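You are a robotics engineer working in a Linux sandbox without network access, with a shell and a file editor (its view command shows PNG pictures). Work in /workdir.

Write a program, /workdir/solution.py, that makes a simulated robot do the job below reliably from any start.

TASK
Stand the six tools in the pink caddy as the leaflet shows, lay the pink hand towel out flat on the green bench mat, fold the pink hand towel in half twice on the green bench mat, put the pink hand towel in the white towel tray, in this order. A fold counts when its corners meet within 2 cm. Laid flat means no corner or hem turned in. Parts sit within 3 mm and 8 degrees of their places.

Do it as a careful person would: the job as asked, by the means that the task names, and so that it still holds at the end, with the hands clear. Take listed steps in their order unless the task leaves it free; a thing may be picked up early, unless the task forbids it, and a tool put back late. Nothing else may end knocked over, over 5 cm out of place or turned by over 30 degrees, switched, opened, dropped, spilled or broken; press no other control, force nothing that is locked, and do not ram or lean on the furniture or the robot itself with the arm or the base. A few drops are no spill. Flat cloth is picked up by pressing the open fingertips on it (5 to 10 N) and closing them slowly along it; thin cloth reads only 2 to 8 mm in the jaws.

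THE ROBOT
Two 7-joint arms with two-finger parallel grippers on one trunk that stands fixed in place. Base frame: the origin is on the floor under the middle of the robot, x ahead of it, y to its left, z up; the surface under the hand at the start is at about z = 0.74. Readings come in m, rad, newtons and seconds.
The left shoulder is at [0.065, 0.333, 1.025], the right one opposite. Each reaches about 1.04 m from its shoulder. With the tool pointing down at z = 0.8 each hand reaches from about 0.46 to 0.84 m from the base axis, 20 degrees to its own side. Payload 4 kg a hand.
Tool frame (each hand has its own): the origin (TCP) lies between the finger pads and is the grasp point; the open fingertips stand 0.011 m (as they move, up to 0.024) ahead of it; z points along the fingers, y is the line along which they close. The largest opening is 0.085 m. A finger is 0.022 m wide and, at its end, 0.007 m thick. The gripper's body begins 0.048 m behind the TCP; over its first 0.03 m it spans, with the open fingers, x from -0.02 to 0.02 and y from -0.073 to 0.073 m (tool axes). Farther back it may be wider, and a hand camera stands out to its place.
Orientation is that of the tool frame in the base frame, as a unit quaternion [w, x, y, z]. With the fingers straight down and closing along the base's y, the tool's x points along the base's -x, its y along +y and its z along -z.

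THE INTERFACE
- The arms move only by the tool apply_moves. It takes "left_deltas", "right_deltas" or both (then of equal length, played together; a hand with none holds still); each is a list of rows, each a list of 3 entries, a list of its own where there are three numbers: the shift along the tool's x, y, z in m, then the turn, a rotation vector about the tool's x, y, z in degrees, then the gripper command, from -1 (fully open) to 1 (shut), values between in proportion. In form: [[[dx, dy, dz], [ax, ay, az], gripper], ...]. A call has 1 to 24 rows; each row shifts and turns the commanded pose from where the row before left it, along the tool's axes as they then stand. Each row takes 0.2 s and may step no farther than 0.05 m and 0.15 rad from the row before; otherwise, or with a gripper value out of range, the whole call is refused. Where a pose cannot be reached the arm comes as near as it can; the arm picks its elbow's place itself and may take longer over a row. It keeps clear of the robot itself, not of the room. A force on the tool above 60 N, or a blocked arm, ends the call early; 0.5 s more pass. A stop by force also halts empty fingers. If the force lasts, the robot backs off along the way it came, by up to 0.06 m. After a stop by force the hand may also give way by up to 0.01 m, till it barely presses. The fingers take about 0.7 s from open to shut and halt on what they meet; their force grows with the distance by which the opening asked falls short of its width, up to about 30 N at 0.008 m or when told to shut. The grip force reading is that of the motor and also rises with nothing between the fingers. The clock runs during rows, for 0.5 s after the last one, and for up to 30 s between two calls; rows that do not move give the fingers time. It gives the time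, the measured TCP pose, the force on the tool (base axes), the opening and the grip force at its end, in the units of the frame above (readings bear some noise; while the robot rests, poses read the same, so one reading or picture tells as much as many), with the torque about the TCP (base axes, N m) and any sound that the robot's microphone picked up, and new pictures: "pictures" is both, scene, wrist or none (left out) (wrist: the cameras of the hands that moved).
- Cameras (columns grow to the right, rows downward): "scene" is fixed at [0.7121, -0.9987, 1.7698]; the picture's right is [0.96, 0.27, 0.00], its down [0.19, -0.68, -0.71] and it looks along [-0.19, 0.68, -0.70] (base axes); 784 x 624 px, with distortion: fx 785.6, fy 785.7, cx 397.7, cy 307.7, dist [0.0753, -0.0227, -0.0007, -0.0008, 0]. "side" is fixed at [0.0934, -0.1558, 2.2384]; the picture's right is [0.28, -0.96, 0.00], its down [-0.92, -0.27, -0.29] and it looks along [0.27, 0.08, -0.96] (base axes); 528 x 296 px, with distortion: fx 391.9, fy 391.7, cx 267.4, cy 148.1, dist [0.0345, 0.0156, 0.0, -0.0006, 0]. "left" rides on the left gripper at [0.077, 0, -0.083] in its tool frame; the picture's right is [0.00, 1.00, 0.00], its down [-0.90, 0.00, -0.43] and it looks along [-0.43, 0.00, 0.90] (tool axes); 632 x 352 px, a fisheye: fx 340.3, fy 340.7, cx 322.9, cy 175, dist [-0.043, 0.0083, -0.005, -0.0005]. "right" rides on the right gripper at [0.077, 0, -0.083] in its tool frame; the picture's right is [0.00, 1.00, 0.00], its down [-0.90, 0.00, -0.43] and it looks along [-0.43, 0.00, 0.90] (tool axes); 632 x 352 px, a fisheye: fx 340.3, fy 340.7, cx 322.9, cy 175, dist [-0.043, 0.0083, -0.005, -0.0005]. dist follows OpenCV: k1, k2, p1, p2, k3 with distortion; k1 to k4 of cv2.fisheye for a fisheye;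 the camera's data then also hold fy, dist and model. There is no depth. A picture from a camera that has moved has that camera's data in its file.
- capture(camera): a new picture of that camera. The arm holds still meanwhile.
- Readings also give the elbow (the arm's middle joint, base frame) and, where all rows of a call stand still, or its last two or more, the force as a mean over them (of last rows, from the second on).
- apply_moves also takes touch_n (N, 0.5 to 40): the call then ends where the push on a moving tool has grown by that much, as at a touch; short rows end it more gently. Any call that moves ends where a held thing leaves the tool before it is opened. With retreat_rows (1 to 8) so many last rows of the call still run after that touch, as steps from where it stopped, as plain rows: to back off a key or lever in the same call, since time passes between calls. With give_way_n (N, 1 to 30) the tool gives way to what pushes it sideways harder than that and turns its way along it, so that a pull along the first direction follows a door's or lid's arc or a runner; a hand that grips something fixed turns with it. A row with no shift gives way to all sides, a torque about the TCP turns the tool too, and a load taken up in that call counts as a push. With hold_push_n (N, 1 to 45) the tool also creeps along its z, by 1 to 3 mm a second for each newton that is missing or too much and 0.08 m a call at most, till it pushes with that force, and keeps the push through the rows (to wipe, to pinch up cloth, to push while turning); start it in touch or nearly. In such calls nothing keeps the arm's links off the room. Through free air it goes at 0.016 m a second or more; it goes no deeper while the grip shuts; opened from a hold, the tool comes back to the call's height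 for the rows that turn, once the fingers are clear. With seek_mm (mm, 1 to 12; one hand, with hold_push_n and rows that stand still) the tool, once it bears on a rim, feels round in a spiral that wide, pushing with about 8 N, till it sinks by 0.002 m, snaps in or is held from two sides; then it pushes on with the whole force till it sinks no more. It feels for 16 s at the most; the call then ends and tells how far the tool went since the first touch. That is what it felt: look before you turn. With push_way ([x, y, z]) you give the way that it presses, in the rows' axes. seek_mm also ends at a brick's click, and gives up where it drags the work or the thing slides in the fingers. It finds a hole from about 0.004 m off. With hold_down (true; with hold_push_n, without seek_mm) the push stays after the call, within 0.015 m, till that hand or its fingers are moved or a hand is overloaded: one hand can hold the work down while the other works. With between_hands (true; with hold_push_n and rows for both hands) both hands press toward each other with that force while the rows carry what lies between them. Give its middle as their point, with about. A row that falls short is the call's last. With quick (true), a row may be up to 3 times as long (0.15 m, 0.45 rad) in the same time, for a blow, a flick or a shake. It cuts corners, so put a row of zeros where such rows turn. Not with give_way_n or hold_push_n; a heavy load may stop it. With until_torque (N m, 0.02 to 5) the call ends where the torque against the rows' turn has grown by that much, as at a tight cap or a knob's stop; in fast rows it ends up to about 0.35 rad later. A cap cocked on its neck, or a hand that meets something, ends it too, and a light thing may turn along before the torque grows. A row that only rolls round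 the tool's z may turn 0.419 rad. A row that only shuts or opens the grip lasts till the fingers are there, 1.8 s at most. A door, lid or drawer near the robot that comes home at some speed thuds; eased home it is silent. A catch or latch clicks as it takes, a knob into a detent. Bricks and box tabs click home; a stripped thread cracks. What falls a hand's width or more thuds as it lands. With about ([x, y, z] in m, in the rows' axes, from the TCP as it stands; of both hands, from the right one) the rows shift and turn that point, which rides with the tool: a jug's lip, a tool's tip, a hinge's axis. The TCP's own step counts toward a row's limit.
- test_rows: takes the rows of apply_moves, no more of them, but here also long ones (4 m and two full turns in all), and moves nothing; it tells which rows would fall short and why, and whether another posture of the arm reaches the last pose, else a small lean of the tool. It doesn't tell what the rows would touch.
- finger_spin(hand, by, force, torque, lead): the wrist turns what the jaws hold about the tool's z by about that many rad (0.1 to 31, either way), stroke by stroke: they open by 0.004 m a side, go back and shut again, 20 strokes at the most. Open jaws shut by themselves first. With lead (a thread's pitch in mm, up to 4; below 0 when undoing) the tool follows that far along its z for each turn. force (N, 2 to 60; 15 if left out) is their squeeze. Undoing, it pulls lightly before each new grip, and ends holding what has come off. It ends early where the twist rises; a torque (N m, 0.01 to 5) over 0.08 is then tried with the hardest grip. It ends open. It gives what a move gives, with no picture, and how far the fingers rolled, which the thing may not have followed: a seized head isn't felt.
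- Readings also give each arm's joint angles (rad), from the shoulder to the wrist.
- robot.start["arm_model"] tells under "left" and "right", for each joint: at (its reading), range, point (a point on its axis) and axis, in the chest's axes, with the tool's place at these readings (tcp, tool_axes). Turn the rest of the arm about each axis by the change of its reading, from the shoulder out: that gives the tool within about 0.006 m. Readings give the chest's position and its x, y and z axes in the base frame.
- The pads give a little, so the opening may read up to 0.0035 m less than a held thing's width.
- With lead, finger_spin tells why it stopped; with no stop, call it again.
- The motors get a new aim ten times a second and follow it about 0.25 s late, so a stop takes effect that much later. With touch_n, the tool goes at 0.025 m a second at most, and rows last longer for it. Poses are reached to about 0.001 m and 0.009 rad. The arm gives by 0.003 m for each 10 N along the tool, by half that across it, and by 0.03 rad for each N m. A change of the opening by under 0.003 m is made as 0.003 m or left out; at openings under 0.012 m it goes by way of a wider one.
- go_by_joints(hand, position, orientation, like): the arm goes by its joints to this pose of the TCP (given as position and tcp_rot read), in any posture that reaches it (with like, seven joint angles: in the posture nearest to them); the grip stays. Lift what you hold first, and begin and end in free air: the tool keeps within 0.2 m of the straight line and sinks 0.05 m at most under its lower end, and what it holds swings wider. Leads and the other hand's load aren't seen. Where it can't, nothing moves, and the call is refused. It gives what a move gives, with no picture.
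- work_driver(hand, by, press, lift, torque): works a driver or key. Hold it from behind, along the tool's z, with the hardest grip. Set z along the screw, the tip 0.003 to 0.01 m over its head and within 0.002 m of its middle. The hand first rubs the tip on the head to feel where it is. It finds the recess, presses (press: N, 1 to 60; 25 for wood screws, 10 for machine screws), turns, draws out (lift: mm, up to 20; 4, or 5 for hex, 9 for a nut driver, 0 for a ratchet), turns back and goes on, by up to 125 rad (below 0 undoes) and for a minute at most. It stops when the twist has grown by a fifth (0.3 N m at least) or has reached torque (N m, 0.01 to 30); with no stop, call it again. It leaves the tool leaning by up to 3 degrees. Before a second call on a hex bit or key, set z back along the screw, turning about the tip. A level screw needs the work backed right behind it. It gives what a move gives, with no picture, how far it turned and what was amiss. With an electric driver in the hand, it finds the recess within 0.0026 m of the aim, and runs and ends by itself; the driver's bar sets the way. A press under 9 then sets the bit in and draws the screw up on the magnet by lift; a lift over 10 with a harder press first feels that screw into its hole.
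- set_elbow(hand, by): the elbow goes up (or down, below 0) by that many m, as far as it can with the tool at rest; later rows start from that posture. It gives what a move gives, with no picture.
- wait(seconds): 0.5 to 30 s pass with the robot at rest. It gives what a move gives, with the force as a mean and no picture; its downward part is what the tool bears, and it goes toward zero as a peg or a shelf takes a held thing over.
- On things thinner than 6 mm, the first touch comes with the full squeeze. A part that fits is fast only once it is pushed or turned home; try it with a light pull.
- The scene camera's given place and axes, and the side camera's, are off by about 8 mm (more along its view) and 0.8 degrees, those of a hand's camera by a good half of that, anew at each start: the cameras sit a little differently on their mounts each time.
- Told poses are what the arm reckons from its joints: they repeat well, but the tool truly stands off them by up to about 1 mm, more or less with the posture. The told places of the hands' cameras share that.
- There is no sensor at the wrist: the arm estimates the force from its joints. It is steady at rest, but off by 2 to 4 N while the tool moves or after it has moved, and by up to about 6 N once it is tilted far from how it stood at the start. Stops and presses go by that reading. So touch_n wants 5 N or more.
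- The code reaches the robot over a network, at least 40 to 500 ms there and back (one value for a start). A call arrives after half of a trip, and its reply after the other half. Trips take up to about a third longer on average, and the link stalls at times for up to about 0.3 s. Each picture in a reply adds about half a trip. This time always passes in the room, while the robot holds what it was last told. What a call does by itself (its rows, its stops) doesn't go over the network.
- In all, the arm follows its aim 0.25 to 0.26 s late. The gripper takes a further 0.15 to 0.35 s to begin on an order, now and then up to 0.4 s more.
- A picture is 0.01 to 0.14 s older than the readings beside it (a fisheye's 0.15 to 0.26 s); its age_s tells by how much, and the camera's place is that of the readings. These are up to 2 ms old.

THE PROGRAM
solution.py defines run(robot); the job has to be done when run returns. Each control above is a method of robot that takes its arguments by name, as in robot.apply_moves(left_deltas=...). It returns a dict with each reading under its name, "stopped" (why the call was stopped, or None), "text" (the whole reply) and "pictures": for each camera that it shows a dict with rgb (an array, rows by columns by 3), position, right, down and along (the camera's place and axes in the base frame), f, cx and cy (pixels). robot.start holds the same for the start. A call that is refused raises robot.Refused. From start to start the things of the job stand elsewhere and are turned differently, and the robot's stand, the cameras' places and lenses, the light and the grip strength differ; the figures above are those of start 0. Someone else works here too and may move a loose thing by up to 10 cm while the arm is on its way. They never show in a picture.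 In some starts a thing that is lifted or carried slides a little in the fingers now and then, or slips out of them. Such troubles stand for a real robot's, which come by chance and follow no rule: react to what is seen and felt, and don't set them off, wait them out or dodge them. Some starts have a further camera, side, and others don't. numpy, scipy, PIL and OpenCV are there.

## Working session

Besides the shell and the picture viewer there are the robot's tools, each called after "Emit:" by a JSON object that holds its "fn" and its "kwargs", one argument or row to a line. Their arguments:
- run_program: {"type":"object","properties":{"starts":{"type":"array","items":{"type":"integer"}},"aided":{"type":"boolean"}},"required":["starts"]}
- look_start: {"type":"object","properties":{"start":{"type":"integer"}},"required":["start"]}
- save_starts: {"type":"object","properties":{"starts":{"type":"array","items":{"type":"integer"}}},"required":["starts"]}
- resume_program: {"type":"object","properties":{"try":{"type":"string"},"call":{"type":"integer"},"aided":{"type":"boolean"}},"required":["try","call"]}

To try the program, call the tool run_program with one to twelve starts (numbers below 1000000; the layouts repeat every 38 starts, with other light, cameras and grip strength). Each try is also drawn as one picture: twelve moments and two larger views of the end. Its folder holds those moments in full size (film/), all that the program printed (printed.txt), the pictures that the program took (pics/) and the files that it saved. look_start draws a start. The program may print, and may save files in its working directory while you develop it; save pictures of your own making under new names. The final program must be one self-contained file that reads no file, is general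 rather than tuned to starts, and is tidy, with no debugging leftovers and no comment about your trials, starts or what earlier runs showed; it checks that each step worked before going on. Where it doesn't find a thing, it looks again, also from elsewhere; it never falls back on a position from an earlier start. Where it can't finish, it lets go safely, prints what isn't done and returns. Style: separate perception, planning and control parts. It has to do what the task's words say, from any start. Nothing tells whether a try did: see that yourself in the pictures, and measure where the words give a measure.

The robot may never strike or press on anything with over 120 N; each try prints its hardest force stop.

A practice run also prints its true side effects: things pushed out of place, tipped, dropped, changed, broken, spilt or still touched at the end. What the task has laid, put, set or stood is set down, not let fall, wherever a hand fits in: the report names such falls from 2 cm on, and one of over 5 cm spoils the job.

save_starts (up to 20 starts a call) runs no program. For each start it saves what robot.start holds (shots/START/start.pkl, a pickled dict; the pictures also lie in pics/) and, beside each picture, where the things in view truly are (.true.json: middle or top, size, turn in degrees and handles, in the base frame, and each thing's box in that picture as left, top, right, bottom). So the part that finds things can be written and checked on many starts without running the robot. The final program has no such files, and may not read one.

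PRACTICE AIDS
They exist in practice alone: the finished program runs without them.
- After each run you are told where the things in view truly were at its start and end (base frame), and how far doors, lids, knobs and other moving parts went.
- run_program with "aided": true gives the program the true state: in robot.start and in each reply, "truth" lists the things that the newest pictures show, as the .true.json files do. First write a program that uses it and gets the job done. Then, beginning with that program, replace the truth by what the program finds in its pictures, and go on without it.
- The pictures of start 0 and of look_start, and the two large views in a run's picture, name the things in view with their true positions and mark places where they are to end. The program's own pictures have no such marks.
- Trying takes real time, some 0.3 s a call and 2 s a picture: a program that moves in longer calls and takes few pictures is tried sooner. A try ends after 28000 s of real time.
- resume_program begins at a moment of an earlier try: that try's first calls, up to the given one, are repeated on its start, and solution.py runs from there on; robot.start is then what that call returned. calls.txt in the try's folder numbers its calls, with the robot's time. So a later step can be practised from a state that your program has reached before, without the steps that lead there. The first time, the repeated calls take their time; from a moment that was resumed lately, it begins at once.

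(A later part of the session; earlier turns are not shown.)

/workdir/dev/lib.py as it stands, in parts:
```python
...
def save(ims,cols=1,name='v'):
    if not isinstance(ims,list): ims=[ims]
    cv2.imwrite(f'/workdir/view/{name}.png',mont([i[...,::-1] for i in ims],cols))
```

```bash
cd /workdir; sed -n 260,506p src/d_cloth.py; cat src/c_towel.py
```

```text
def postures_through(around, stages):
    """The arm's postures at these poses and openings, where it can follow them and keeps clear; else None."""
    arm = around.arm
    if not all(has_room(around, pose, opening) for pose, opening in stages):
        return None
    q, postures = arm.posture(stages[0][0]), []
    for pose, _ in stages:
        steps = None if q is None else arm.follow(q, [pose])
        q = steps and steps[-1]
        if q is None or arm.joint_margin(q) < 0.08 or q[3] < 0.2 or around.gap(pose, {}, q) < 0.002:
            return None
        postures.append((pose, q))
    for (start, _), (goal, width) in zip(stages, stages[1:]):
        shares = np.linspace(0, 1, steps_between(start, goal, 0.02, 0.2) + 1)[1:-1]
        if any(around.gap(start.toward(goal, share), {gripper(width): ORIGIN}) < 0.002 for share in shares):
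            return None
    return postures


def hands_apart(arms, first, second):
    hand = gripper(PINCH_OPENING)
    return all(gap_of_balls(arms[0].balls(qa), arms[1].balls(qb)) > 0.01 and gap_between(hand, a, hand, b) > 0.012
               for (a, qa), (b, qb) in zip(first, second))


def plan_carry(arounds, pinches, lay):
    """How the hands take hold at one or two pinches, so that they can lift the towel and lay it; or None."""
    if not all(pinch.places for pinch in pinches):
        return None
    span = np.linalg.norm(pinches[0].point - pinches[-1].point)
    leftward = math.cos(math.radians(lay.way)) * (pinches[0].side - pinches[-1].side) / 2
    orders = [HANDS, HANDS[::-1]][::1 if leftward > 0 else -1][:1 if abs(leftward) > 0.7 else 2]
    for hands in orders:
        holds = [ways_to_hold(arounds[hand], pinch, lay, span) for hand, pinch in zip(hands, pinches)]
        best = list(itertools.takewhile(bool, (next(more, None) for more in holds)))
        if len(best) < len(holds):
            continue
        options = [[first, *itertools.islice(more, 7 if span else 0)] for first, more in zip(best, holds)]
        for choice in sorted(itertools.product(*options), key=lambda choice: sum(hold.cost for hold, _ in choice)):
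            if not span or hands_apart([arounds[hand].arm for hand in hands], choice[0][1], choice[1][1]):
                return {hand: hold for hand, (hold, _) in zip(hands, choice)}, lay
    return None


def first_carry(arounds, wishes):
    """The plan for the first of these pinches and lays that the arms can do, or None."""
    return next(filter(None, (plan_carry(arounds, pinches, lay) for pinches, lay in wishes)), None)


# ---------------------------------------------------------------- spreading, folding and stowing


def plan_spread_place(things):
    """Where the open towel is clear of all things and lies best on the mat: its middle and its turn."""
    rim = at_height(box(TOWEL_LENGTH, TOWEL_WIDTH), 0.0)
    rim = np.r_[rim, points_along(rim, np.roll(rim, -1, axis=0), 0.01)[0]]
    shifts = Chart((-0.035, -0.08), (-0.01, 0.1), 0.005).xy.reshape(-1, 2)
    best, most = None, -np.inf
    for turn in range(-30, 31, 3):
        points = things[MAT].p[:2] + shifts[:, None] + (rim @ rot("z", turn).T)[:, :2]
        room = np.min([off_footprint(*thing, points).min(axis=1) for thing in without(things).items()], axis=0)
        overhang = off_footprint(MAT, things[MAT], points).max(axis=1)
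        merit = (2 * np.minimum(room, 0.012) + 0.5 * np.minimum(room, 0.035) - np.maximum(overhang, -0.01)
                 - 0.1 * np.linalg.norm(shifts - [-0.02, 0], axis=1) - 1e-4 * abs(turn))
        if merit.max() > most:
            best, most = (things[MAT].p[:2] + shifts[merit.argmax()], turn), merit.max()
    return best


def place_for_fingers(outline, tip, outward, side_inset):
    """The place nearest to the tip at which both open fingertips stand on the cloth, or None."""
    chart = Chart(tip.point - 0.11, tip.point + 0.11, 0.001)
    mask = cv2.fillPoly(np.zeros(chart.xy.shape[:2], np.float32), [np.round(chart.index(outline)).astype(np.int32)], 1)
    places = chart.xy[40:-40, 40:-40].reshape(-1, 2)
    soles = [along * direction(outward) + across * direction(outward + 90)
             for along in (-HEM_INSET, 0, HEM_INSET) for across in (-side_inset, side_inset)]
    places = places[np.all([sample(mask, chart.index(places + sole)) > 0.5 for sole in soles], axis=0)]
    return places[np.linalg.norm(places - tip.point, axis=1).argmin()] if len(places) else None


def pinch_at_tip(outline, tip, outward, side, layers):
    """A pinch near a tip. Where several layers are expected it is a narrow one, which takes only the top one."""
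    opening, inset = (PINCH_OPENING, SIDE_INSET) if layers == 1 else (PEEL_OPENING, SIDE_INSET + 0.01)
    places = {turn: place_for_fingers(outline, tip, outward + turn, inset) for turn in (0, 20, -20, 40, -40, 65, -65)}
    return Pinch(outward, {turn: place for turn, place in places.items() if place is not None}, side, layers, opening)


def edges_to_take(outline, tips):
    """Pairs of tips that may be the ends of a short edge, each with a merit and the edge's outward heading."""
    found = []
    for first, second in itertools.permutations(tips, 2):
        edge = second.point - first.point
        length, outward = np.linalg.norm(edge), heading(edge) - 90
        beyond = ((outline - first.point) @ direction(outward)).max()
        if 0.11 < length < TOWEL_WIDTH + 0.015 and beyond < 0.06:
            unlike = sum(abs(tip.angle - 90) for tip in (first, second))
            found.append((0.5 * length - 0.001 * unlike - 1.5 * beyond, first, second, wrap(outward)))
    return found


def lays_of_spreading(mat, place, away):
    """Ways to lay the hanging towel at the place, going away from the robot or toward it; the best first."""
    middle, turn = place
    way, length = turn + (0 if away else 180), TOWEL_LENGTH - HEM_INSET - PINCH_OPENING / 2
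    end = middle + (length - TOWEL_LENGTH / 2 - WIPE) * direction(way)
    if away:
        options = [(end - short * direction(way), drag) for short, drag in ((0, 0.08), (0, 0.05), (0.025, 0.05))]
    else:
        end = end + (end[0] + length - mat.p[0] - FARTHEST_HANG) * direction(way)
        options = [(end + drag * direction(way), drag) for drag in (0.03, 0.015, 0.0)]
    return [Lay(end + beside * direction(turn + 90), way, length, TOWEL_WIDTH - 2 * SIDE_INSET, drag)
            for beside in (0, 0.014, -0.014) for end, drag in options]


def plan_spreading(arounds, outline, place, facing, layers):
    """The carry that takes the towel by the ends of a short edge and lays it out at the place; or None.

    An edge that faces the given way is preferred.
    """
    edges = edges_to_take(outline, tips_of(outline))
    edges.sort(key=lambda edge: -edge[0] - 0.06 * math.cos(math.radians(edge[3] - facing)))

    def wishes():
        for _, first, second, outward in edges[:4]:
            pinches = [pinch_at_tip(outline, tip, outward + np.clip(wrap(along - 90 - outward), -40, 40), side, layers)
                       for tip, along, side in ((first, first.going, -1), (second, second.coming, 1))]
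            for away in [True] * (abs(outward) < 120) + [False] * (abs(outward) > 60):
                yield from ((pinches, lay) for lay in lays_of_spreading(arounds["left"].mat, place, away))

    return first_carry(arounds, wishes())


def plan_drawing_out(arounds, outline, place, facing, layers):
    """The carry by which one hand lifts the towel by a tip, so that it falls open, and draws it out; or None."""
    middle, way = place

    def oddness(tip):
        return abs(tip.angle - 90) - 40 * math.cos(math.radians(tip.outward - facing))

    pinches = (pinch_at_tip(outline, tip, tip.outward, 0, layers) for tip in sorted(tips_of(outline), key=oddness))
    lays = [Lay(middle + ahead * direction(way), way, length, 0.0, 0.03)
            for length, ahead in ((0.38, 0.15), (0.34, 0.13), (0.3, 0.11), (0.24, 0.09))]
    return first_carry(arounds, (([pinch], lay) for pinch in pinches for lay in lays))


def plan_turnover(arounds, sheet, fold, way, sides, draw, skew=0.0):
    """The carry that draws the towel back and turns its rear edge over on the one that faces the way; or None.

    The edge is taken at its left (side 1), its right (-1) or both. The rear fingers stand just off the hem,
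    so that it rides up between the jaws, while the front ones slide the towel back.
    """
    right_front, left_front, left_back, right_back = np.roll(sheet.corners, -sheet.toward(way), axis=0)
    ahead, left = unit(right_front + left_front - left_back - right_back), unit(left_back - right_back)
    corners = {1: (left_back, left_front), -1: (right_back, right_front)}
    points = {side: corners[side][0] - side * fold.inset * left + fold.hem * ahead for side in sides}
    length = TOWEL_LENGTH if fold.layers == 1 else np.linalg.norm(np.subtract(*corners[sides[0]]))
    lay = Turnover(fold, heading(ahead), length, skew, {side: points[side] - draw * ahead for side in sides},
                   {side: corners[side][1] - (fold.slide + draw) * ahead for side in sides})
    pinches = [Pinch(lay.way, {0: points[side]}, side, fold.layers, fold.opening, fold.lean) for side in sides]
    return plan_carry(arounds, pinches, lay)


def plan_second_fold(arounds, sheet, first_way, way):
    """One hand takes both layers, on the side of the hems."""
    side = int(np.sign(wrap(first_way - way)))
    plans = (plan_turnover(arounds, sheet, SECOND_FOLD, way, [side], draw) for draw in (0.0, 0.04))
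    return next(filter(None, plans), None)


def sheet_at(middle, turn, length, width):
    corners = at_height(box(length, width), 0.0) @ rot("z", turn).T
    return Sheet(middle + points_along(corners, np.roll(corners, -1, axis=0), OUTLINE_STEP)[0][:, :2])


def plan_folding(arounds, sheet, fold):
    """The carry of the first fold and the way of the second, such that the arms can do both; or None.

    The second fold pushes the inner layers out, so the first lays its half a little toward the second's way.
    """
    k = int((sheet.sides[:2] + sheet.sides[2:]).argmax())
    away = wrap(heading(sheet.edges[k] - sheet.edges[k + 2]), 180)
    options = [(way, draw, sheet.middle + (TOWEL_LENGTH / 4 - fold.slide - draw) * direction(way))
               for way in (away, away + 180) for draw in np.arange(0, 0.13, 0.03)]
    options.sort(key=lambda option: abs(option[2][0] - HANDY_REACH) + 1.2 * option[1])
    for leeway, second, (way, draw, place) in itertools.product((1, 0), (away + 90, away - 90), options):
        strips = (sheet_at(place + leeway * shift, away, TOWEL_LENGTH / 2, TOWEL_WIDTH) for shift in box(0.03, 0.016))
        if all(plan_second_fold(arounds, strip, way, second) for strip in strips):
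            plan = plan_turnover(arounds, sheet, fold, way, [1, -1], draw, FIRST_SKEW * np.sign(wrap(second - way)))
            if plan:
                return plan, second
    return None


def way_into(tray, start):
    """The heading across the tray's long side that leads into it from a place."""
    return wrap(tray.yaw + 180 * ((tray.p[:2] - start) @ direction(tray.yaw) < 0))


def plan_stowing(arounds, sheet, open_way, tray):
    """The carry that takes the folded towel into the tray, if it lies before it with its last crease ahead; or None.

    All layers are pinched, with one finger just off the crease.
    """
    k, way = sheet.toward(open_way + 180), way_into(tray, sheet.middle)
    outward, off = heading(sheet.edges[k]) - 90, np.abs(tray.to_local(at_height(sheet.middle, 0.0)))
    if abs(wrap(way - outward)) > 16 or off[0] > 0.28 or off[1] > 0.055:
        return None
    point = sheet.corners[k] + sheet.edges[k] / 2 - 0.022 * direction(outward)
    pinch = Pinch(outward, {0: point}, 0, 4, PACKET_OPENING, -11)
    way += np.clip(wrap(outward - way), -6, 6)
    return first_carry(arounds, (([pinch], Stowing(point, tray.p[:2], way, lean)) for lean in (38, 30, 20, 10)))


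def plan_sliding(arounds, sheet, hem_way, stops):
    """The hand and its poses that, pressing on the folded towel, slide it by stops (middle and turn); or None."""
    things, mat = arounds["left"].things, arounds["left"].mat
    for middle, turn in stops[1:]:
        outline = sheet.moved(middle, turn).outline
        if (min(off_footprint(*thing, outline).min() for thing in things.items()) < 0.008
                or outline[:, 0].min() < mat.p[0] + BENCH_FRONT - 0.02):
            return None
    for pitch, hand, flip in itertools.product(PITCHES[:3], HANDS[::-1], (90, -90)):
        around, height = arounds[hand], BENCH_Z + 4 * CLOTH + 0.011 * abs(math.sin(math.radians(pitch)))
        path = [by_fingertips(at_height(middle, height), hand_axes(hem_way + flip + turn, pitch), FULL_OPENING)
                for middle, turn in stops]
        if postures_through(around, [(pose, FULL_OPENING) for pose in [above(around.arm, path[0])] + path]):
            return hand, path
    return None


def plan_lining_up(arounds, sheet, hem_way, open_way, tray, free_place):
    """The slide that brings the folded towel before the tray, with its last crease ahead; or None."""
    outward = heading(sheet.edges[sheet.toward(open_way + 180)]) - 90
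    for slant, distance in itertools.product((0, 10, -10), (0.215, 0.25)):
        way = way_into(tray, free_place) + slant
        goal, turn = tray.p[:2] - distance * direction(way), wrap(way - outward)
        if plan_stowing(arounds, sheet.moved(goal, turn), open_way + turn, tray) is None:
            continue
        turns = [turn] if abs(turn) < 120 else [turn, turn - 360 * np.sign(turn)]
        for pivot, turn in itertools.product(((sheet.middle + goal) / 2, free_place), turns):
            stops = [(sheet.middle, 0.0)] + [(pivot, share * turn) for share in np.linspace(0, 1, 7)] + [(goal, turn)]
            plan = plan_sliding(arounds, sheet, hem_way, stops)
            if plan:
                return plan
    return None


# ---------------------------------------------------------------- the towel's outline

OUTLINE_STEP = 0.002
TOWEL_COLOURS = ("towel", "washed-out towel")

# After one fold and after two: the sides of the outline, how far they may be off, and how deep a dent may be.
FOLDED_FIGURES = {1: ((TOWEL_WIDTH + 0.004, TOWEL_LENGTH / 2 - 0.003), 0.012, 0.014),
                  2: ((TOWEL_LENGTH / 2 + 0.002, TOWEL_WIDTH / 2), 0.019, 0.022)}


def towel_outline(views, mat, z=BENCH_Z + CLOTH):
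    """The outline of the towel from above, counterclockwise in even steps, or None."""
    chart = bench_chart(mat, 0.001)
    mask = cv2.GaussianBlur(chart.shows(views, TOWEL_COLOURS, z), (0, 0), 1.0) > 0.5
    contours, _ = cv2.findContours(mask.astype(np.uint8), cv2.RETR_EXTERNAL, cv2.CHAIN_APPROX_NONE)
    if not contours:
        return None
    outline = ndimage.gaussian_filter1d(chart.place(max(contours, key=cv2.contourArea)[:, 0]), 1.5, axis=0, mode="wrap")
    if abs(area_of(outline)) < 0.004:
        return None
    outline = np.r_[outline, outline[:1]][::int(np.sign(area_of(outline)))]
    along = np.r_[0, np.cumsum(np.linalg.norm(np.diff(outline, axis=0), axis=1))]
    steps = np.arange(0, along[-1], OUTLINE_STEP)
    return np.stack([np.interp(steps, along, outline[:, k]) for k in range(2)], axis=1)


def edge_offset(view, points, outward, z):
    """How far outward of the points the towel ends, or None where the view does not show it."""
    steps = np.arange(-0.035, 0.035, 0.0005)
    lines = at_height(points[:, None] + steps[:, None] * outward, z)
    towel = np.max([view.shows(colour, lines) for colour in TOWEL_COLOURS], axis=0)
    inside, outside = (ndimage.uniform_filter1d(share, 8, axis=1) for share in (towel, view.covers(lines) - towel))
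    clarity = inside[:, :-8] + outside[:, 8:]
    found = steps[4:-4][clarity.argmax(axis=1)][clarity.max(axis=1) > 1.6]
    return float(np.median(found)) if len(found) >= 4 else None


def corner_offset(view, corner, endward, sideward, inset, z):
    """How far a corner of the towel lies from where it is expected, or None.

    The end's edge is measured about the inset from the side; the side's edge near the corner, if it is in view.
    """
    spread = np.linspace(-1, 1, 17)[:, None]
    beyond = edge_offset(view, corner - (inset + 0.01 + 0.02 * spread) * sideward, endward, z)
    if beyond is None:
        return None
    side = corner + (beyond - 0.035 + 0.025 * spread) * endward
    beside = edge_offset(view, side, sideward, z)
    if beside is None and view.covers(at_height(side + 0.012 * sideward, z)).mean() < 0.5:
        beside = 0.0
    return None if beside is None else beyond * endward + beside * sideward


def cross(a, b):
    return a[..., 0] * b[..., 1] - a[..., 1] * b[..., 0]


def area_of(outline):
    return cross(outline, np.roll(outline, -1, axis=0)).sum() / 2


def seen_whole(outline, view):
    """Whether the view shows the bench all round the outline."""
    outward = unit(np.roll(outline, -3, axis=0) - np.roll(outline, 3, axis=0))[:, ::-1] * [1, -1]
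    return (view.covers(at_height(outline + 0.005 * outward, BENCH_Z)) < 0.5).sum() < 3


def heap_of(outline):
    """The crumpled towel as a thing to keep clear of: its shape and pose."""
    middle = outline.mean(axis=0)
    hull = cv2.convexHull((outline - middle).astype(np.float32))
    section = cv2.approxPolyDP(hull, 0.005, True)[:, 0].astype(float)
    return Shape("towel", [Solid("towel", section, 0, 0.05)]), upright(middle, BENCH_Z, 0)


@dataclass(eq=False)
class Tip:
    """A point of the outline that stands out, and the headings in which the outline comes and goes."""
    point: np.ndarray
    coming: float
    going: float

    @property
    def angle(self):
        return 180 - wrap(self.going - self.coming)

    @property
    def outward(self):
        return self.coming + wrap(self.going - self.coming) / 2 - 90


def tips_of(outline):
    def ahead(steps):
        return np.roll(outline, -steps, axis=0)

    before, after = unit(outline - ahead(-10)), unit(ahead(10) - outline)
    turn = np.degrees(np.arctan2(cross(before, after), (before * after).sum(axis=1)))
    peaks = np.flatnonzero((turn >= ndimage.maximum_filter1d(turn, 21, mode="wrap")) & (turn > 30))
    return [Tip(outline[k], heading(ahead(-3)[k] - ahead(-16)[k]), heading(ahead(16)[k] - ahead(3)[k])) for k in peaks]


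class Sheet:
    """The four-sided figure that fits an outline: its corners, counterclockwise, and how well it fits."""

    def __init__(self, outline):
        self.outline = outline
        corners = cv2.boxPoints(cv2.minAreaRect((outline * 1000).astype(np.float32))).astype(float) / 1000
        self.corners = corners[::int(np.sign(area_of(corners)))]
        for _ in range(3):
            depths = self.depths(outline)
            nearest = np.abs(depths).argmin(axis=1)
            lines = [self.side_line(k, outline[nearest == k]) for k in range(4)]
            self.corners = np.array([p + u * cross(q - p, v) / cross(u, v)
                                     for (p, u), (q, v) in zip(lines[-1:] + lines, lines)])
        self.dent = np.abs(self.depths(outline).min(axis=1)).max()
        self.bluntness = np.linalg.norm(self.corners[:, None] - outline, axis=-1).min(axis=1)

    @property
    def edges(self):
        return np.roll(self.corners, -1, axis=0) - self.corners

    @property
    def sides(self):
        return np.linalg.norm(self.edges, axis=1)

    @property
    def middle(self):
        return self.corners.mean(axis=0)

    @property
    def share(self):
        """How much of the towel's face the outline encloses."""
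        return area_of(self.outline) / (TOWEL_LENGTH * TOWEL_WIDTH)

    def moved(self, middle, turn):
        return Sheet(middle + (self.outline - self.middle) @ rot("z", turn)[:2, :2].T)

    def depths(self, points):
        """How far inside each of the sides the points lie."""
        return cross(unit(self.edges), points[:, None] - self.corners)

    def side_line(self, k, points):
        """A point on the line that fits the points of a side, and its direction."""
        along = unit(self.edges[k])
        if len(points) < 15:
            return self.corners[k], along
        vx, vy, x, y = cv2.fitLine((points * 1000).astype(np.float32), cv2.DIST_HUBER, 1.0, 0.01, 0.01).ravel()
        fitted = np.array([vx, vy], float)
        return np.array([x, y], float) / 1000, fitted if abs(fitted @ along) > 0.9 else along

    def toward(self, bearing):
        """The number of the side that faces most nearly this way."""
        return int(cross(direction(bearing), unit(self.edges)).argmax())

    def misfit(self, length, width):
        """How far the sides are, at most, from those of such a rectangle."""
        return min(np.abs(self.sides - np.tile(pair, 2)).max() for pair in ((length, width), (width, length)))

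    def is_flat(self, wavy):
        """Whether the figure is that of the open towel; with wavy, a ripple may draw an edge in a little."""
        leeway = 0.0035 * wavy
        return (self.misfit(TOWEL_LENGTH, TOWEL_WIDTH) < 0.01 + leeway and self.dent < 0.008 + leeway
                and self.bluntness.max() < 0.008 and self.share > 0.97)

    def is_folded(self, times):
        """Whether the figure is that of the towel after so many folds."""
        sides, leeway, dent = FOLDED_FIGURES[times]
        return self.misfit(*sides) < leeway and max(self.dent, self.bluntness.max()) < dent


def log_brightness(view, points, z):
    return sample(np.log(view.image.sum(axis=-1) + 10).astype(np.float32), view.project(at_height(points, z)))


def has_flap(view, sheet, z):
    """Whether edges show in the middle of the towel, as those of a corner that is turned in."""
    chart = Chart(sheet.corners.min(axis=0), sheet.corners.max(axis=0), 0.001)
    edges = ndimage.gaussian_gradient_magnitude(log_brightness(view, chart.xy, z), 1.2) > 0.028
    return (sheet.depths(chart.xy[edges]).min(axis=1, initial=1.0) > 0.035).sum() > 30


def corner_spread(view, sheet, open_way, hem_way, z):
    """How far apart the corners of the twice folded towel lie, measured toward its open edge.

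    The top layer ends at the innermost drop in brightness. The bottom one is hidden, but the two are one piece.
    """
    k = sheet.toward(open_way)
    at_end = (sheet.edges[k] @ direction(hem_way)) > 0
    corner, crease = sheet.corners[[(k + 1) % 4, (k + 2) % 4] if at_end else [k, k - 1]]
    outward, inward = unit(corner - crease), unit(sheet.edges[k]) * (-1 if at_end else 1)
    steps, depth = np.arange(-0.05, -0.004, 0.001), np.linalg.norm(corner - crease)
    lines = corner + np.arange(0.008, 0.04, 0.001)[:, None, None] * inward + steps[:, None] * outward
    drop = -ndimage.gaussian_filter(log_brightness(view, lines, z), (2.5, 1.2), order=(0, 1))
    peaks = (drop > 0.011) & (drop >= ndimage.maximum_filter1d(drop, 5, axis=1))
    top = -np.median(np.where(peaks.any(axis=1), steps[peaks.argmax(axis=1)], 0.0))
    return top + max(0.0, 1.7 * (depth - top - TOWEL_WIDTH / 2))
```

```bash
cd /workdir; ls runs/070_start203/pics | tail -30; sed -n 322,334p runs/070_start203/log.txt | cut -c1-300; sed -n 345,351p runs/070_start203/log.txt | cut -c1-300; cat src/c_cam.py
```

```text
168_right.json
168_right.png
171_left.json
171_left.png
196_left.json
196_left.png
220_left.json
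220_left.png
244_left.json
244_left.png
267_left.json
267_left.png
269_left.json
269_left.png
294_left.json
294_left.png
296_left.json
296_left.png
320_left.json
320_left.png
322_left.json
322_left.png
347_left.json
347_left.png
349_left.json
349_left.png
371_left.json
371_left.png
373_left.json
373_left.png
 582.1  1169 TOWEL look [[367, 118, 744], [352, -161, 744], [707, -172, 743], [717, 66, 746]] sides [279, 355, 238, 354] diag [447, 430] open 0.98 top 0.763
 582.1  1169 SHEET [[351, -159], [711, -170], [711, 90], [366, 118]] sides [360. 261. 347. 278.] dent 13.0 blunt [ 5.  4. 17.  4.] area 0.952
 582.1  1170 CARRY left [0.4021 0.0981 0.7634] yaw -97 cost 0.0 right [ 0.391  -0.1427  0.7634] yaw -91 cost 0.0 way 177 kind L1
 585.7  1174   #205 apply 1  | l [0.5136, -0.0454, 1.1376] e=[-0.1 -0.4  0.3] [-0.1  0.3  0.1] F=[1.8, 0.5, -1.4] w=0.0503 gf=0.0 | r [0.5048, -0.4, 1.04] e=[-0.2  0.   0. ] [ 0.1 -0.1  0.2] F=[0.2, 0.0, -2.4] w=0.05 gf=0.1  
 590.0  1181   #206 go_by   | l [0.4023, 0.1781, 0.931] e=[ 0.2 -0.   0. ] [ 0.   0.  -0.2] F=[0.6, 0.0, -1.1] w=0.0503 gf=0.0  
 594.2  1186   #207 go_by   | r [0.3905, -0.2231, 0.9312] e=[-0.5 -0.4  0.2] [-0.1  0.1  0.1] F=[2.0, -0.4, 0.0] w=0.05 gf=0.0  
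 596.7  1190   #208 apply 7  | l [0.402, 0.0979, 0.8228] e=[-0.1 -0.2 -0.6] [ 0.1  0.1 -0.2] F=[2.0, 1.1, -1.1] w=0.0503 gf=0.1 | r [0.3914, -0.1425, 0.8232] e=[ 0.4  0.2 -0.2] [0.  0.  0.1] F=[1.8, 0.6, -2.0] w=0.05 gf=0.1  
 598.3  1192   #209 apply 3  | l [0.4016, 0.0982, 0.777] e=[-0.5  0.1 -0.4] [ 0.1  0.1 -0.2] F=[1.4, 1.0, -0.1] w=0.0503 gf=0.1 | r [0.3911, -0.1427, 0.7777] e=[ 0.1 -0.   0.3] [0.  0.  0.1] F=[2.4, 2.9, 0.0] w=0.05 gf=0.0  
 600.2  1197   #210 apply 5 {'touch_n': 10} | l [0.4023, 0.0977, 0.7643] e=[ 0.2 -0.4  2.9] [-0.  -0.2 -0.2] F=[-0.1, 1.1, 7.3] w=0.0503 gf=1.3 | r [0.3912, -0.1426, 0.7642] e=[0.2 0.1 2.8] [-0.1  0.1  0.1] F=[1.6, -0.1, 5.4] w=0.0503 gf=0.9  
 602.1  1204   #211 apply 5 {'hold_push_n': 8} | l [0.4024, 0.0977, 0.7641] e=[ 0.3 -0.4  2.7] [-0.  -0.2 -0.2] F=[-0.5, 1.1, 8.5] w=0.0507 gf=1.2 | r [0.3913, -0.1426, 0.7639] e=[0.3 0.1 2.5] [-0.1  0.1  0.1] F=[1.0, -0.3, 7.6] w=0.0503 gf=1.2  
 605.9  1224   #212 apply 5 {'hold_push_n': 8} | l [0.403, 0.0969, 0.7695] e=[0. 0. 0.] [0. 0. 0.] F=[3.1, -2.8, 10.4] w=0.0112 gf=42.2 | r [0.3909, -0.1417, 0.7674] e=[0. 0. 0.] [0. 0. 0.] F=[-2.5, 1.4, 8.4] w=0.0044 gf=41.1  
 608.0  1244   #213 apply 5  | l [0.4028, 0.0981, 0.7738] e=[0. 0. 0.] [0. 0. 0.] F=[4.5, -1.9, 1.2] w=0.0109 gf=41.1 | r [0.3915, -0.1425, 0.7719] e=[ 0.6 -0.8 -3.5] [0. 0. 0.] F=[-1.8, 2.2, -0.3] w=0.0041 gf=41.9  
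 613.5  1297   #214 apply 23  | l [0.7896, 0.0645, 1.0805] e=[ 0.7  0.9 -2.3] [-0.  -0.3 -0.1] F=[-1.5, -1.8, -2.8] w=0.0092 gf=39.6 | r [0.7773, -0.1791, 1.0768] e=[0. 0. 0.] [0. 0. 0.] F=[2.3, 1.4, -2.4] w=0.0041 gf=41.7  
 641.4  1434   #225 capture left
 644.3  1442   #226 go_by   | l [0.3893, -0.1414, 1.1872] e=[-0.   0.2 -0.1] [-0.1  0.1 -0.1] F=[2.7, 0.5, -1.6] w=0.0853 gf=0.0  
 644.3  1444   #227 capture left
 644.3  1445 TOWEL look [[389, -154, 1188], [385, -174, 945], [391, -248, 780], [325, -93, 896]] sides [244, 181, 205, 305] diag [419, 112] open 0.15 top 1.193
 644.3  1445 SHEET [[327, -212], [327, -302], [354, -302], [414, -234]] sides [90. 27. 91. 90.] dent 11.0 blunt [ 1.  0.  4. 21.] area 0.048
 644.3  1445 CARRY right [ 0.3621 -0.2646  0.7634] yaw 139 cost 4.9 way -3 kind L1
 647.0  1451   #228 apply 1  | r [0.5045, -0.4001, 1.0401] e=[-0.5 -0.1  0.1] [-0.1  0.2 -0.2] F=[1.4, -2.3, -2.4] w=0.05 gf=0.0  


# ======================================================================================
# Perception
# ======================================================================================


def grey_of(rgb, known=None):
    """The logarithm of the colour that the grey bench top has in a picture.

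    With the grey that the same camera showed before, only the brightness is found anew.
    """
    pixels = np.log(cv2.blur(rgb, (5, 5))[::4, ::4].reshape(-1, 3) + 6.0)
    pixels = pixels[pixels.mean(axis=1) > 4.2]
    grey = np.full(3, 5.1) if known is None else known
    for width in (0.25, 0.1, 0.05) if known is None else (0.06,):
        plain = pixels[np.ptp(pixels - grey, axis=1) < width]
        if len(plain) > 600:
            cast = np.median(plain - plain.mean(axis=1, keepdims=True), axis=0) if known is None else grey
            grey = cast - cast.mean() + np.median(plain.mean(axis=1))
    return grey


def ramp(value, low, high, soft):
    return np.clip((value - low) / soft + 0.5, 0, 1) * np.clip((high - value) / soft + 0.5, 0, 1)


def colour_match(tones, colour):
    """How well (0 to 1) the tones, as View.tones gives them, fit a named colour."""
    (hue, saturation, light), (hues, saturations, lights) = tones, COLOURS[colour]
    match = ramp(light, *lights, 0.06) * ramp(saturation, *saturations, 0.03)
    if hues:
        half = (hues[1] - hues[0]) / 2
        match = match * ramp(wrap(hue - hues[0] - half), -half, half, 3.0)
    return match.astype(np.float32)


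def sample(image, pixels):
    """Bilinear lookup at any array of pixel positions; 0 outside the picture."""
    flat = np.asarray(pixels, np.float32).reshape(-1, 2)
    grid = np.resize(flat, (len(flat) // 1024 + 1, 1024, 2))
    values = cv2.remap(image, grid, None, cv2.INTER_LINEAR).reshape((-1,) + image.shape[2:])
    return values[:len(flat)].reshape(np.shape(pixels)[:-1] + image.shape[2:])


class View:
    """One picture with its camera model."""

    def __init__(self, picture, mount_error=None, known_grey=None):
        self.rgb = np.ascontiguousarray(picture["rgb"], np.uint8)
        self.image = cv2.GaussianBlur(self.rgb.astype(np.float32), (0, 0), 0.7)
        self.grey = grey_of(self.rgb, known_grey)
        self.image_tones = self.tones(self.image)
        self.usable = np.ones(self.rgb.shape[:2], np.float32)
        self.matches = {}
        u, _, v = np.linalg.svd(np.array([picture["right"], picture["down"], picture["along"]], float).T)
        self.told = Pose(picture["position"], u @ v)
        self.pose = self.told if mount_error is None else self.told.nudged(mount_error)
        self.focal = np.array([picture["f"], picture.get("fy", picture["f"])], float)
        self.centre = np.array([picture["cx"], picture["cy"]], float)
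        self.dist = np.array(picture.get("dist", np.zeros(5)), float)
        self.fisheye = picture.get("model") == "fisheye"

    def tones(self, colours):
        """Hue (degrees), saturation and lightness, with the camera's colour cast taken out."""
        red, green, blue = np.moveaxis((colours + 6.0) * np.exp(-self.grey).astype(np.float32), -1, 0)
        light = np.maximum(np.maximum(red, green), blue)
        hue = np.degrees(np.arctan2(math.sqrt(3) * (green - blue), 2 * red - green - blue))
        return hue, (light - np.minimum(np.minimum(red, green), blue)) / (light + 0.03), light

    def match(self, colour):
        if colour not in self.matches:
            self.matches[colour] = colour_match(self.image_tones, colour) * self.usable
        return self.matches[colour]

    def blank_out(self, solids, pose, border):
        """Marks what these solids cover, and so many pixels around, as not to be used."""
        for solid in solids:
            hull = cv2.convexHull(np.round(self.project(pose.to_world(solid.corners))).astype(np.int32))
            cv2.fillConvexPoly(self.usable, hull, 0.0)
            cv2.polylines(self.usable, [hull], True, 0.0, 2 * border)
        self.matches = {}

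    def project(self, points, pose=None):
        X, k = (pose or self.pose).to_local(points), self.dist
        if self.fisheye:
            r = np.hypot(X[..., 0], X[..., 1]) + 1e-12
            t = np.minimum(np.arctan2(r, X[..., 2]), 1.5)
            t2 = t * t
            xy = X[..., :2] * (t * (1 + t2 * (k[0] + t2 * (k[1] + t2 * (k[2] + t2 * k[3])))) / r)[..., None]
        else:
            x, y = np.moveaxis(np.clip(X[..., :2] / np.maximum(X[..., 2:], 1e-3), -1.5, 1.5), -1, 0)
            r2 = x * x + y * y
            gain = 1 + r2 * (k[0] + r2 * (k[1] + r2 * k[4]))
            xy = np.stack([x * gain + 2 * k[2] * x * y + k[3] * (r2 + 2 * x * x),
                           y * gain + 2 * k[3] * x * y + k[2] * (r2 + 2 * y * y)], axis=-1)
        return xy * self.focal + self.centre

    def shows(self, colour, points):
        return sample(self.match(colour), self.project(points))

    def covers(self, points):
        return sample(self.usable, self.project(points))
```

```bash
cd /workdir; python - <<'E'
from PIL import Image
d='runs/070_start203/pics/'
ims=[Image.open(d+n+'_left.png') for n in ('196','220','244','267')]
W=Image.new('RGB',(1264,704))
for k,i in enumerate(ims): W.paste(i,((k%2)*632,(k//2)*352))
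W.save('view/v.png')
E
grep -n capture runs/070_start203/calls.txt | tail -22 | head -12; ls runs/070_start203/film
```

```text
114:114 301.5 s capture
120:120 315.3 s capture
122:122 318.2 s capture
127:127 328.9 s capture
129:129 335.4 s capture
132:132 348.6 s capture
134:134 355.0 s capture
136:136 361.1 s capture
139:139 368.3 s capture
161:161 439.8 s capture
182:182 501.2 s capture
204:204 582.5 s capture
00_0s.png
01_33s.png
02_82s.png
03_109s.png
04_138s.png
05_222s.png
06_279s.png
07_402s.png
08_501s.png
09_621s.png
10_879s.png
11_950s.png
```

View /workdir/view/v.png

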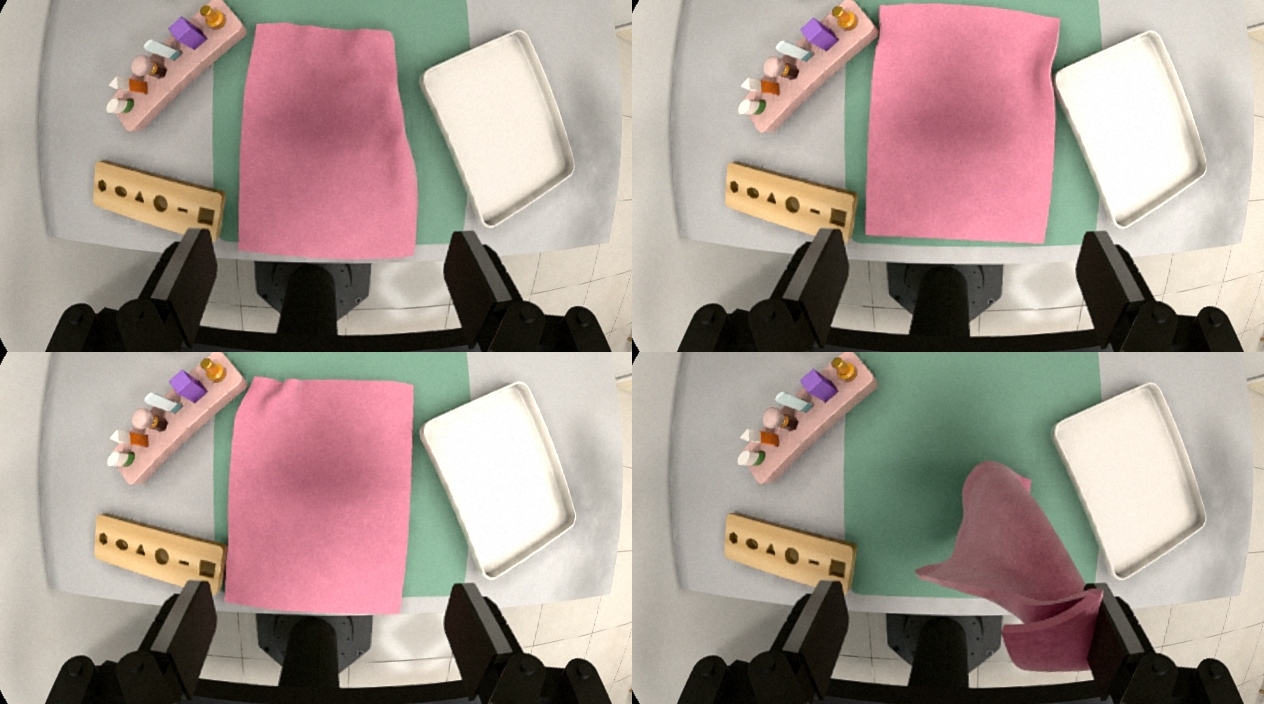

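```bash
cd /workdir; timeout 200 python dev/st.py '070_*' '069_*' '068_*' '067_*' '066_*' '065_*' '064_*' | sed 's/<est[0-9]*>//g; s/ ~[0-9]*//g' | grep -o "^[0-9]* \||S4[^|]*|L4[^|]*" | paste -s | sed 's/\t\([0-9]\)/\n\1/g' | grep S4 | sort -t g -k2 -n
```

```text
140 	|S4 w63 0.28 +4,+3 +9,+7 -7,+4 =16 ^30  |L4 w62 g9 0.26 +3,+3 +10,+4 -3,+2 =14 ^41 
166 	|S4 w104 SLIP 0.28 +9,+9 +9,+5 -4,+7 =14 ^31  |L4 w102 g9 0.27 +6,+5 +10,+5 -10,+2 =20 ^38 
170 	|S4 w122 0.28 +6,+4 +9,+1 -5,+4 =14 ^32  |L4 w118 g9 0.27 +3,+4 +11,+1 -9,-2 =20 ^40 
202 	|S4 w95 0.27 +10,-11 +9,-12 +2,-1 =15 ^43  |L4 w98 g9 0.26 +11,-10 +12,-10 +3,-5 =15 ^45 
212 	|S4 w65 0.27 +12,+9 +10,+6 +5,+11 =15 ^34  |L4 w63 g9 0.26 +12,+8 +11,+4 +3,+8 =14 ^39 
137 	|S4 w106 0.28 +6,+6 +15,+8 -1,+8 =17 ^30  |L4 w106 g10 0.26 +5,+3 +16,+5 -2,+3 =18 ^41 
141 	|S4 w76 0.28 +3,+0 +14,+5 -2,+4 =16 ^31  |L4 w75 g10 0.26 +4,+0 +15,+3 -2,+0 =17 ^38 
152 	|S4 w85 0.28 +8,+5 +16,+6 +0,+11 =17 ^31  |L4 w82 g10 0.26 +5,+4 +7,+1 -8,+2 =15 ^39 
153 	|S4 w73 0.28 +6,+7 +8,+2 -6,+3 =14 ^33  |L4 w70 g10 0.26 +6,+6 +9,+1 -4,-1 =13 ^43 
158 	|S4 w91 0.28 +7,+3 +9,+2 +2,+9 =10 ^33  |L4 w89 g10 0.26 +6,+0 +6,-2 -5,+4 =13 ^41 
160 	|S4 w113 0.27 +9,-6 +4,-2 -2,-1 =12 ^37  |L4 w114 g10 0.26 +11,-7 +10,-1 +3,-3 =13 ^44 
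161 	|S4 w90 0.27 +11,+5 +5,+0 -1,+5 =12 ^33  |L4 w89 g10 0.26 +10,+4 +5,-4 -3,+0 =14 ^41 
210 	|S4 w118 0.28 +10,-7 +9,-8 +1,+2 =13 ^39  |L4 w120 g10 0.26 +12,-7 +10,-7 +3,-1 =14 ^42 
214 	|S4 w-266 0.28 +12,-11 +12,-12 +2,-13 =17 ^38  |L4 w99 g10 0.26 +8,-9 +11,-7 +0,-6 =13 ^40 
216 	|S4 w65 0.28 +8,+5 +10,+6 -5,+3 =15 ^32  |L4 w62 g10 0.26 +6,+4 +7,+1 -7,-2 =14 ^40 
217 	|S4 w79 0.27 +9,+6 +14,+2 +5,+3 =14 ^32  |L4 w75 g10 0.27 +9,+4 +14,-3 +5,-2 =15 ^43 
119 	|S4 w86 0.28 +6,-5 +9,-2 -4,-7 =15 ^31  |L4 w85 g12 0.26 +5,-6 +10,-4 -4,-6 =15 ^42 
129 	|S4 w115 0.27 +7,+9 +7,+4 -5,+13 =15 ^32  |L4 w112 g12 0.25 +2,+5 +4,+1 -12,+7 =17 ^46 
154 	|S4 w86 0.27 +9,+4 +9,+5 +1,+8 =10 ^33  |L4 w85 g12 0.26 +9,+2 +5,-3 +0,+2 =9 ^44 
211 	|S4 w65 0.28 +7,-10 +1,-6 -4,-3 =13 ^41  |L4 w65 g12 0.26 +5,-9 +4,-6 -6,-2 =13 ^43 
62 	|S4 w88 0.26 +8,-5 +4,+3 +0,-2 =9 ^32 |L4 w90 g12 0.26 +9,-9 +9,-6 +2,-17 =17 ^44 <flap>
118 	|S4 w82 0.27 +7,+2 +5,+4 -9,+8 =17 ^30  |L4 w81 g14 0.21 +8,+1 +7,+1 -10,+1 =18 ^61 <notfolded 2> 	|S4 w82 0.27 +15,+3 +14,+9 +0,+0 =17 ^41  |L4 w81 [time] [time]
138 	|S4 w-267 0.27 +9,-5 +13,-9 +1,-13 =15 ^30  |L4 w100 g14 0.26 +2,-5 +5,-5 -5,-8 =11 ^42 
209 	|S4 w64 0.27 +11,-4 +2,-6 +3,-4 =11 ^31  |L4 w64 g14 0.27 +16,-6 +0,-2 -2,-8 =18 ^40 
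121 	|S4 w84 0.28 +7,+5 +12,+3 -6,-1 =18 ^31  |L4 w84 g15 0.26 +3,+1 +6,-5 -10,-4 =15 ^41 
126 	|S4 w95 0.27 +7,-5 +8,-11 -4,-7 =13 ^33  |L4 w98 g16 0.26 -1,-10 -2,-10 -17,-9 =19 ^41   	|S4 w99 0.27 +8,-3 +21,-13 +6,-27 =28 ^36  |L4 w98 g16 0.27 -1,-8 +20,-13 +3,-27 =27 ^45 
168 	|S4 w104 0.27 +10,+2 -4,+1 -7,+1 =17 ^33  |L4 w102 g16 0.27 +16,+3 -1,+0 -4,+7 =20 ^40 
169 	|S4 w79 0.28 +7,+13 +6,+8 -5,+8 =14 ^37  |L4 w79 g17 0.26 +6,+7 +9,+3 -4,+2 =12 ^40 
215 	|S4 w69 0.27 +9,-9 -3,-4 -6,-1 =16 ^32  |L4 w67 g17 0.26 +16,-12 +1,-2 -3,-3 =21 ^44 
163 	|S4 w70 0.28 +11,+3 +12,+10 +4,+8 =16 ^31  |L4 w67 g18 0.26 +10,+3 +12,+7 +2,+7 =14 ^41 
62 	|S4 w-265 0.28 |L4 w100 g18 0.27  
```

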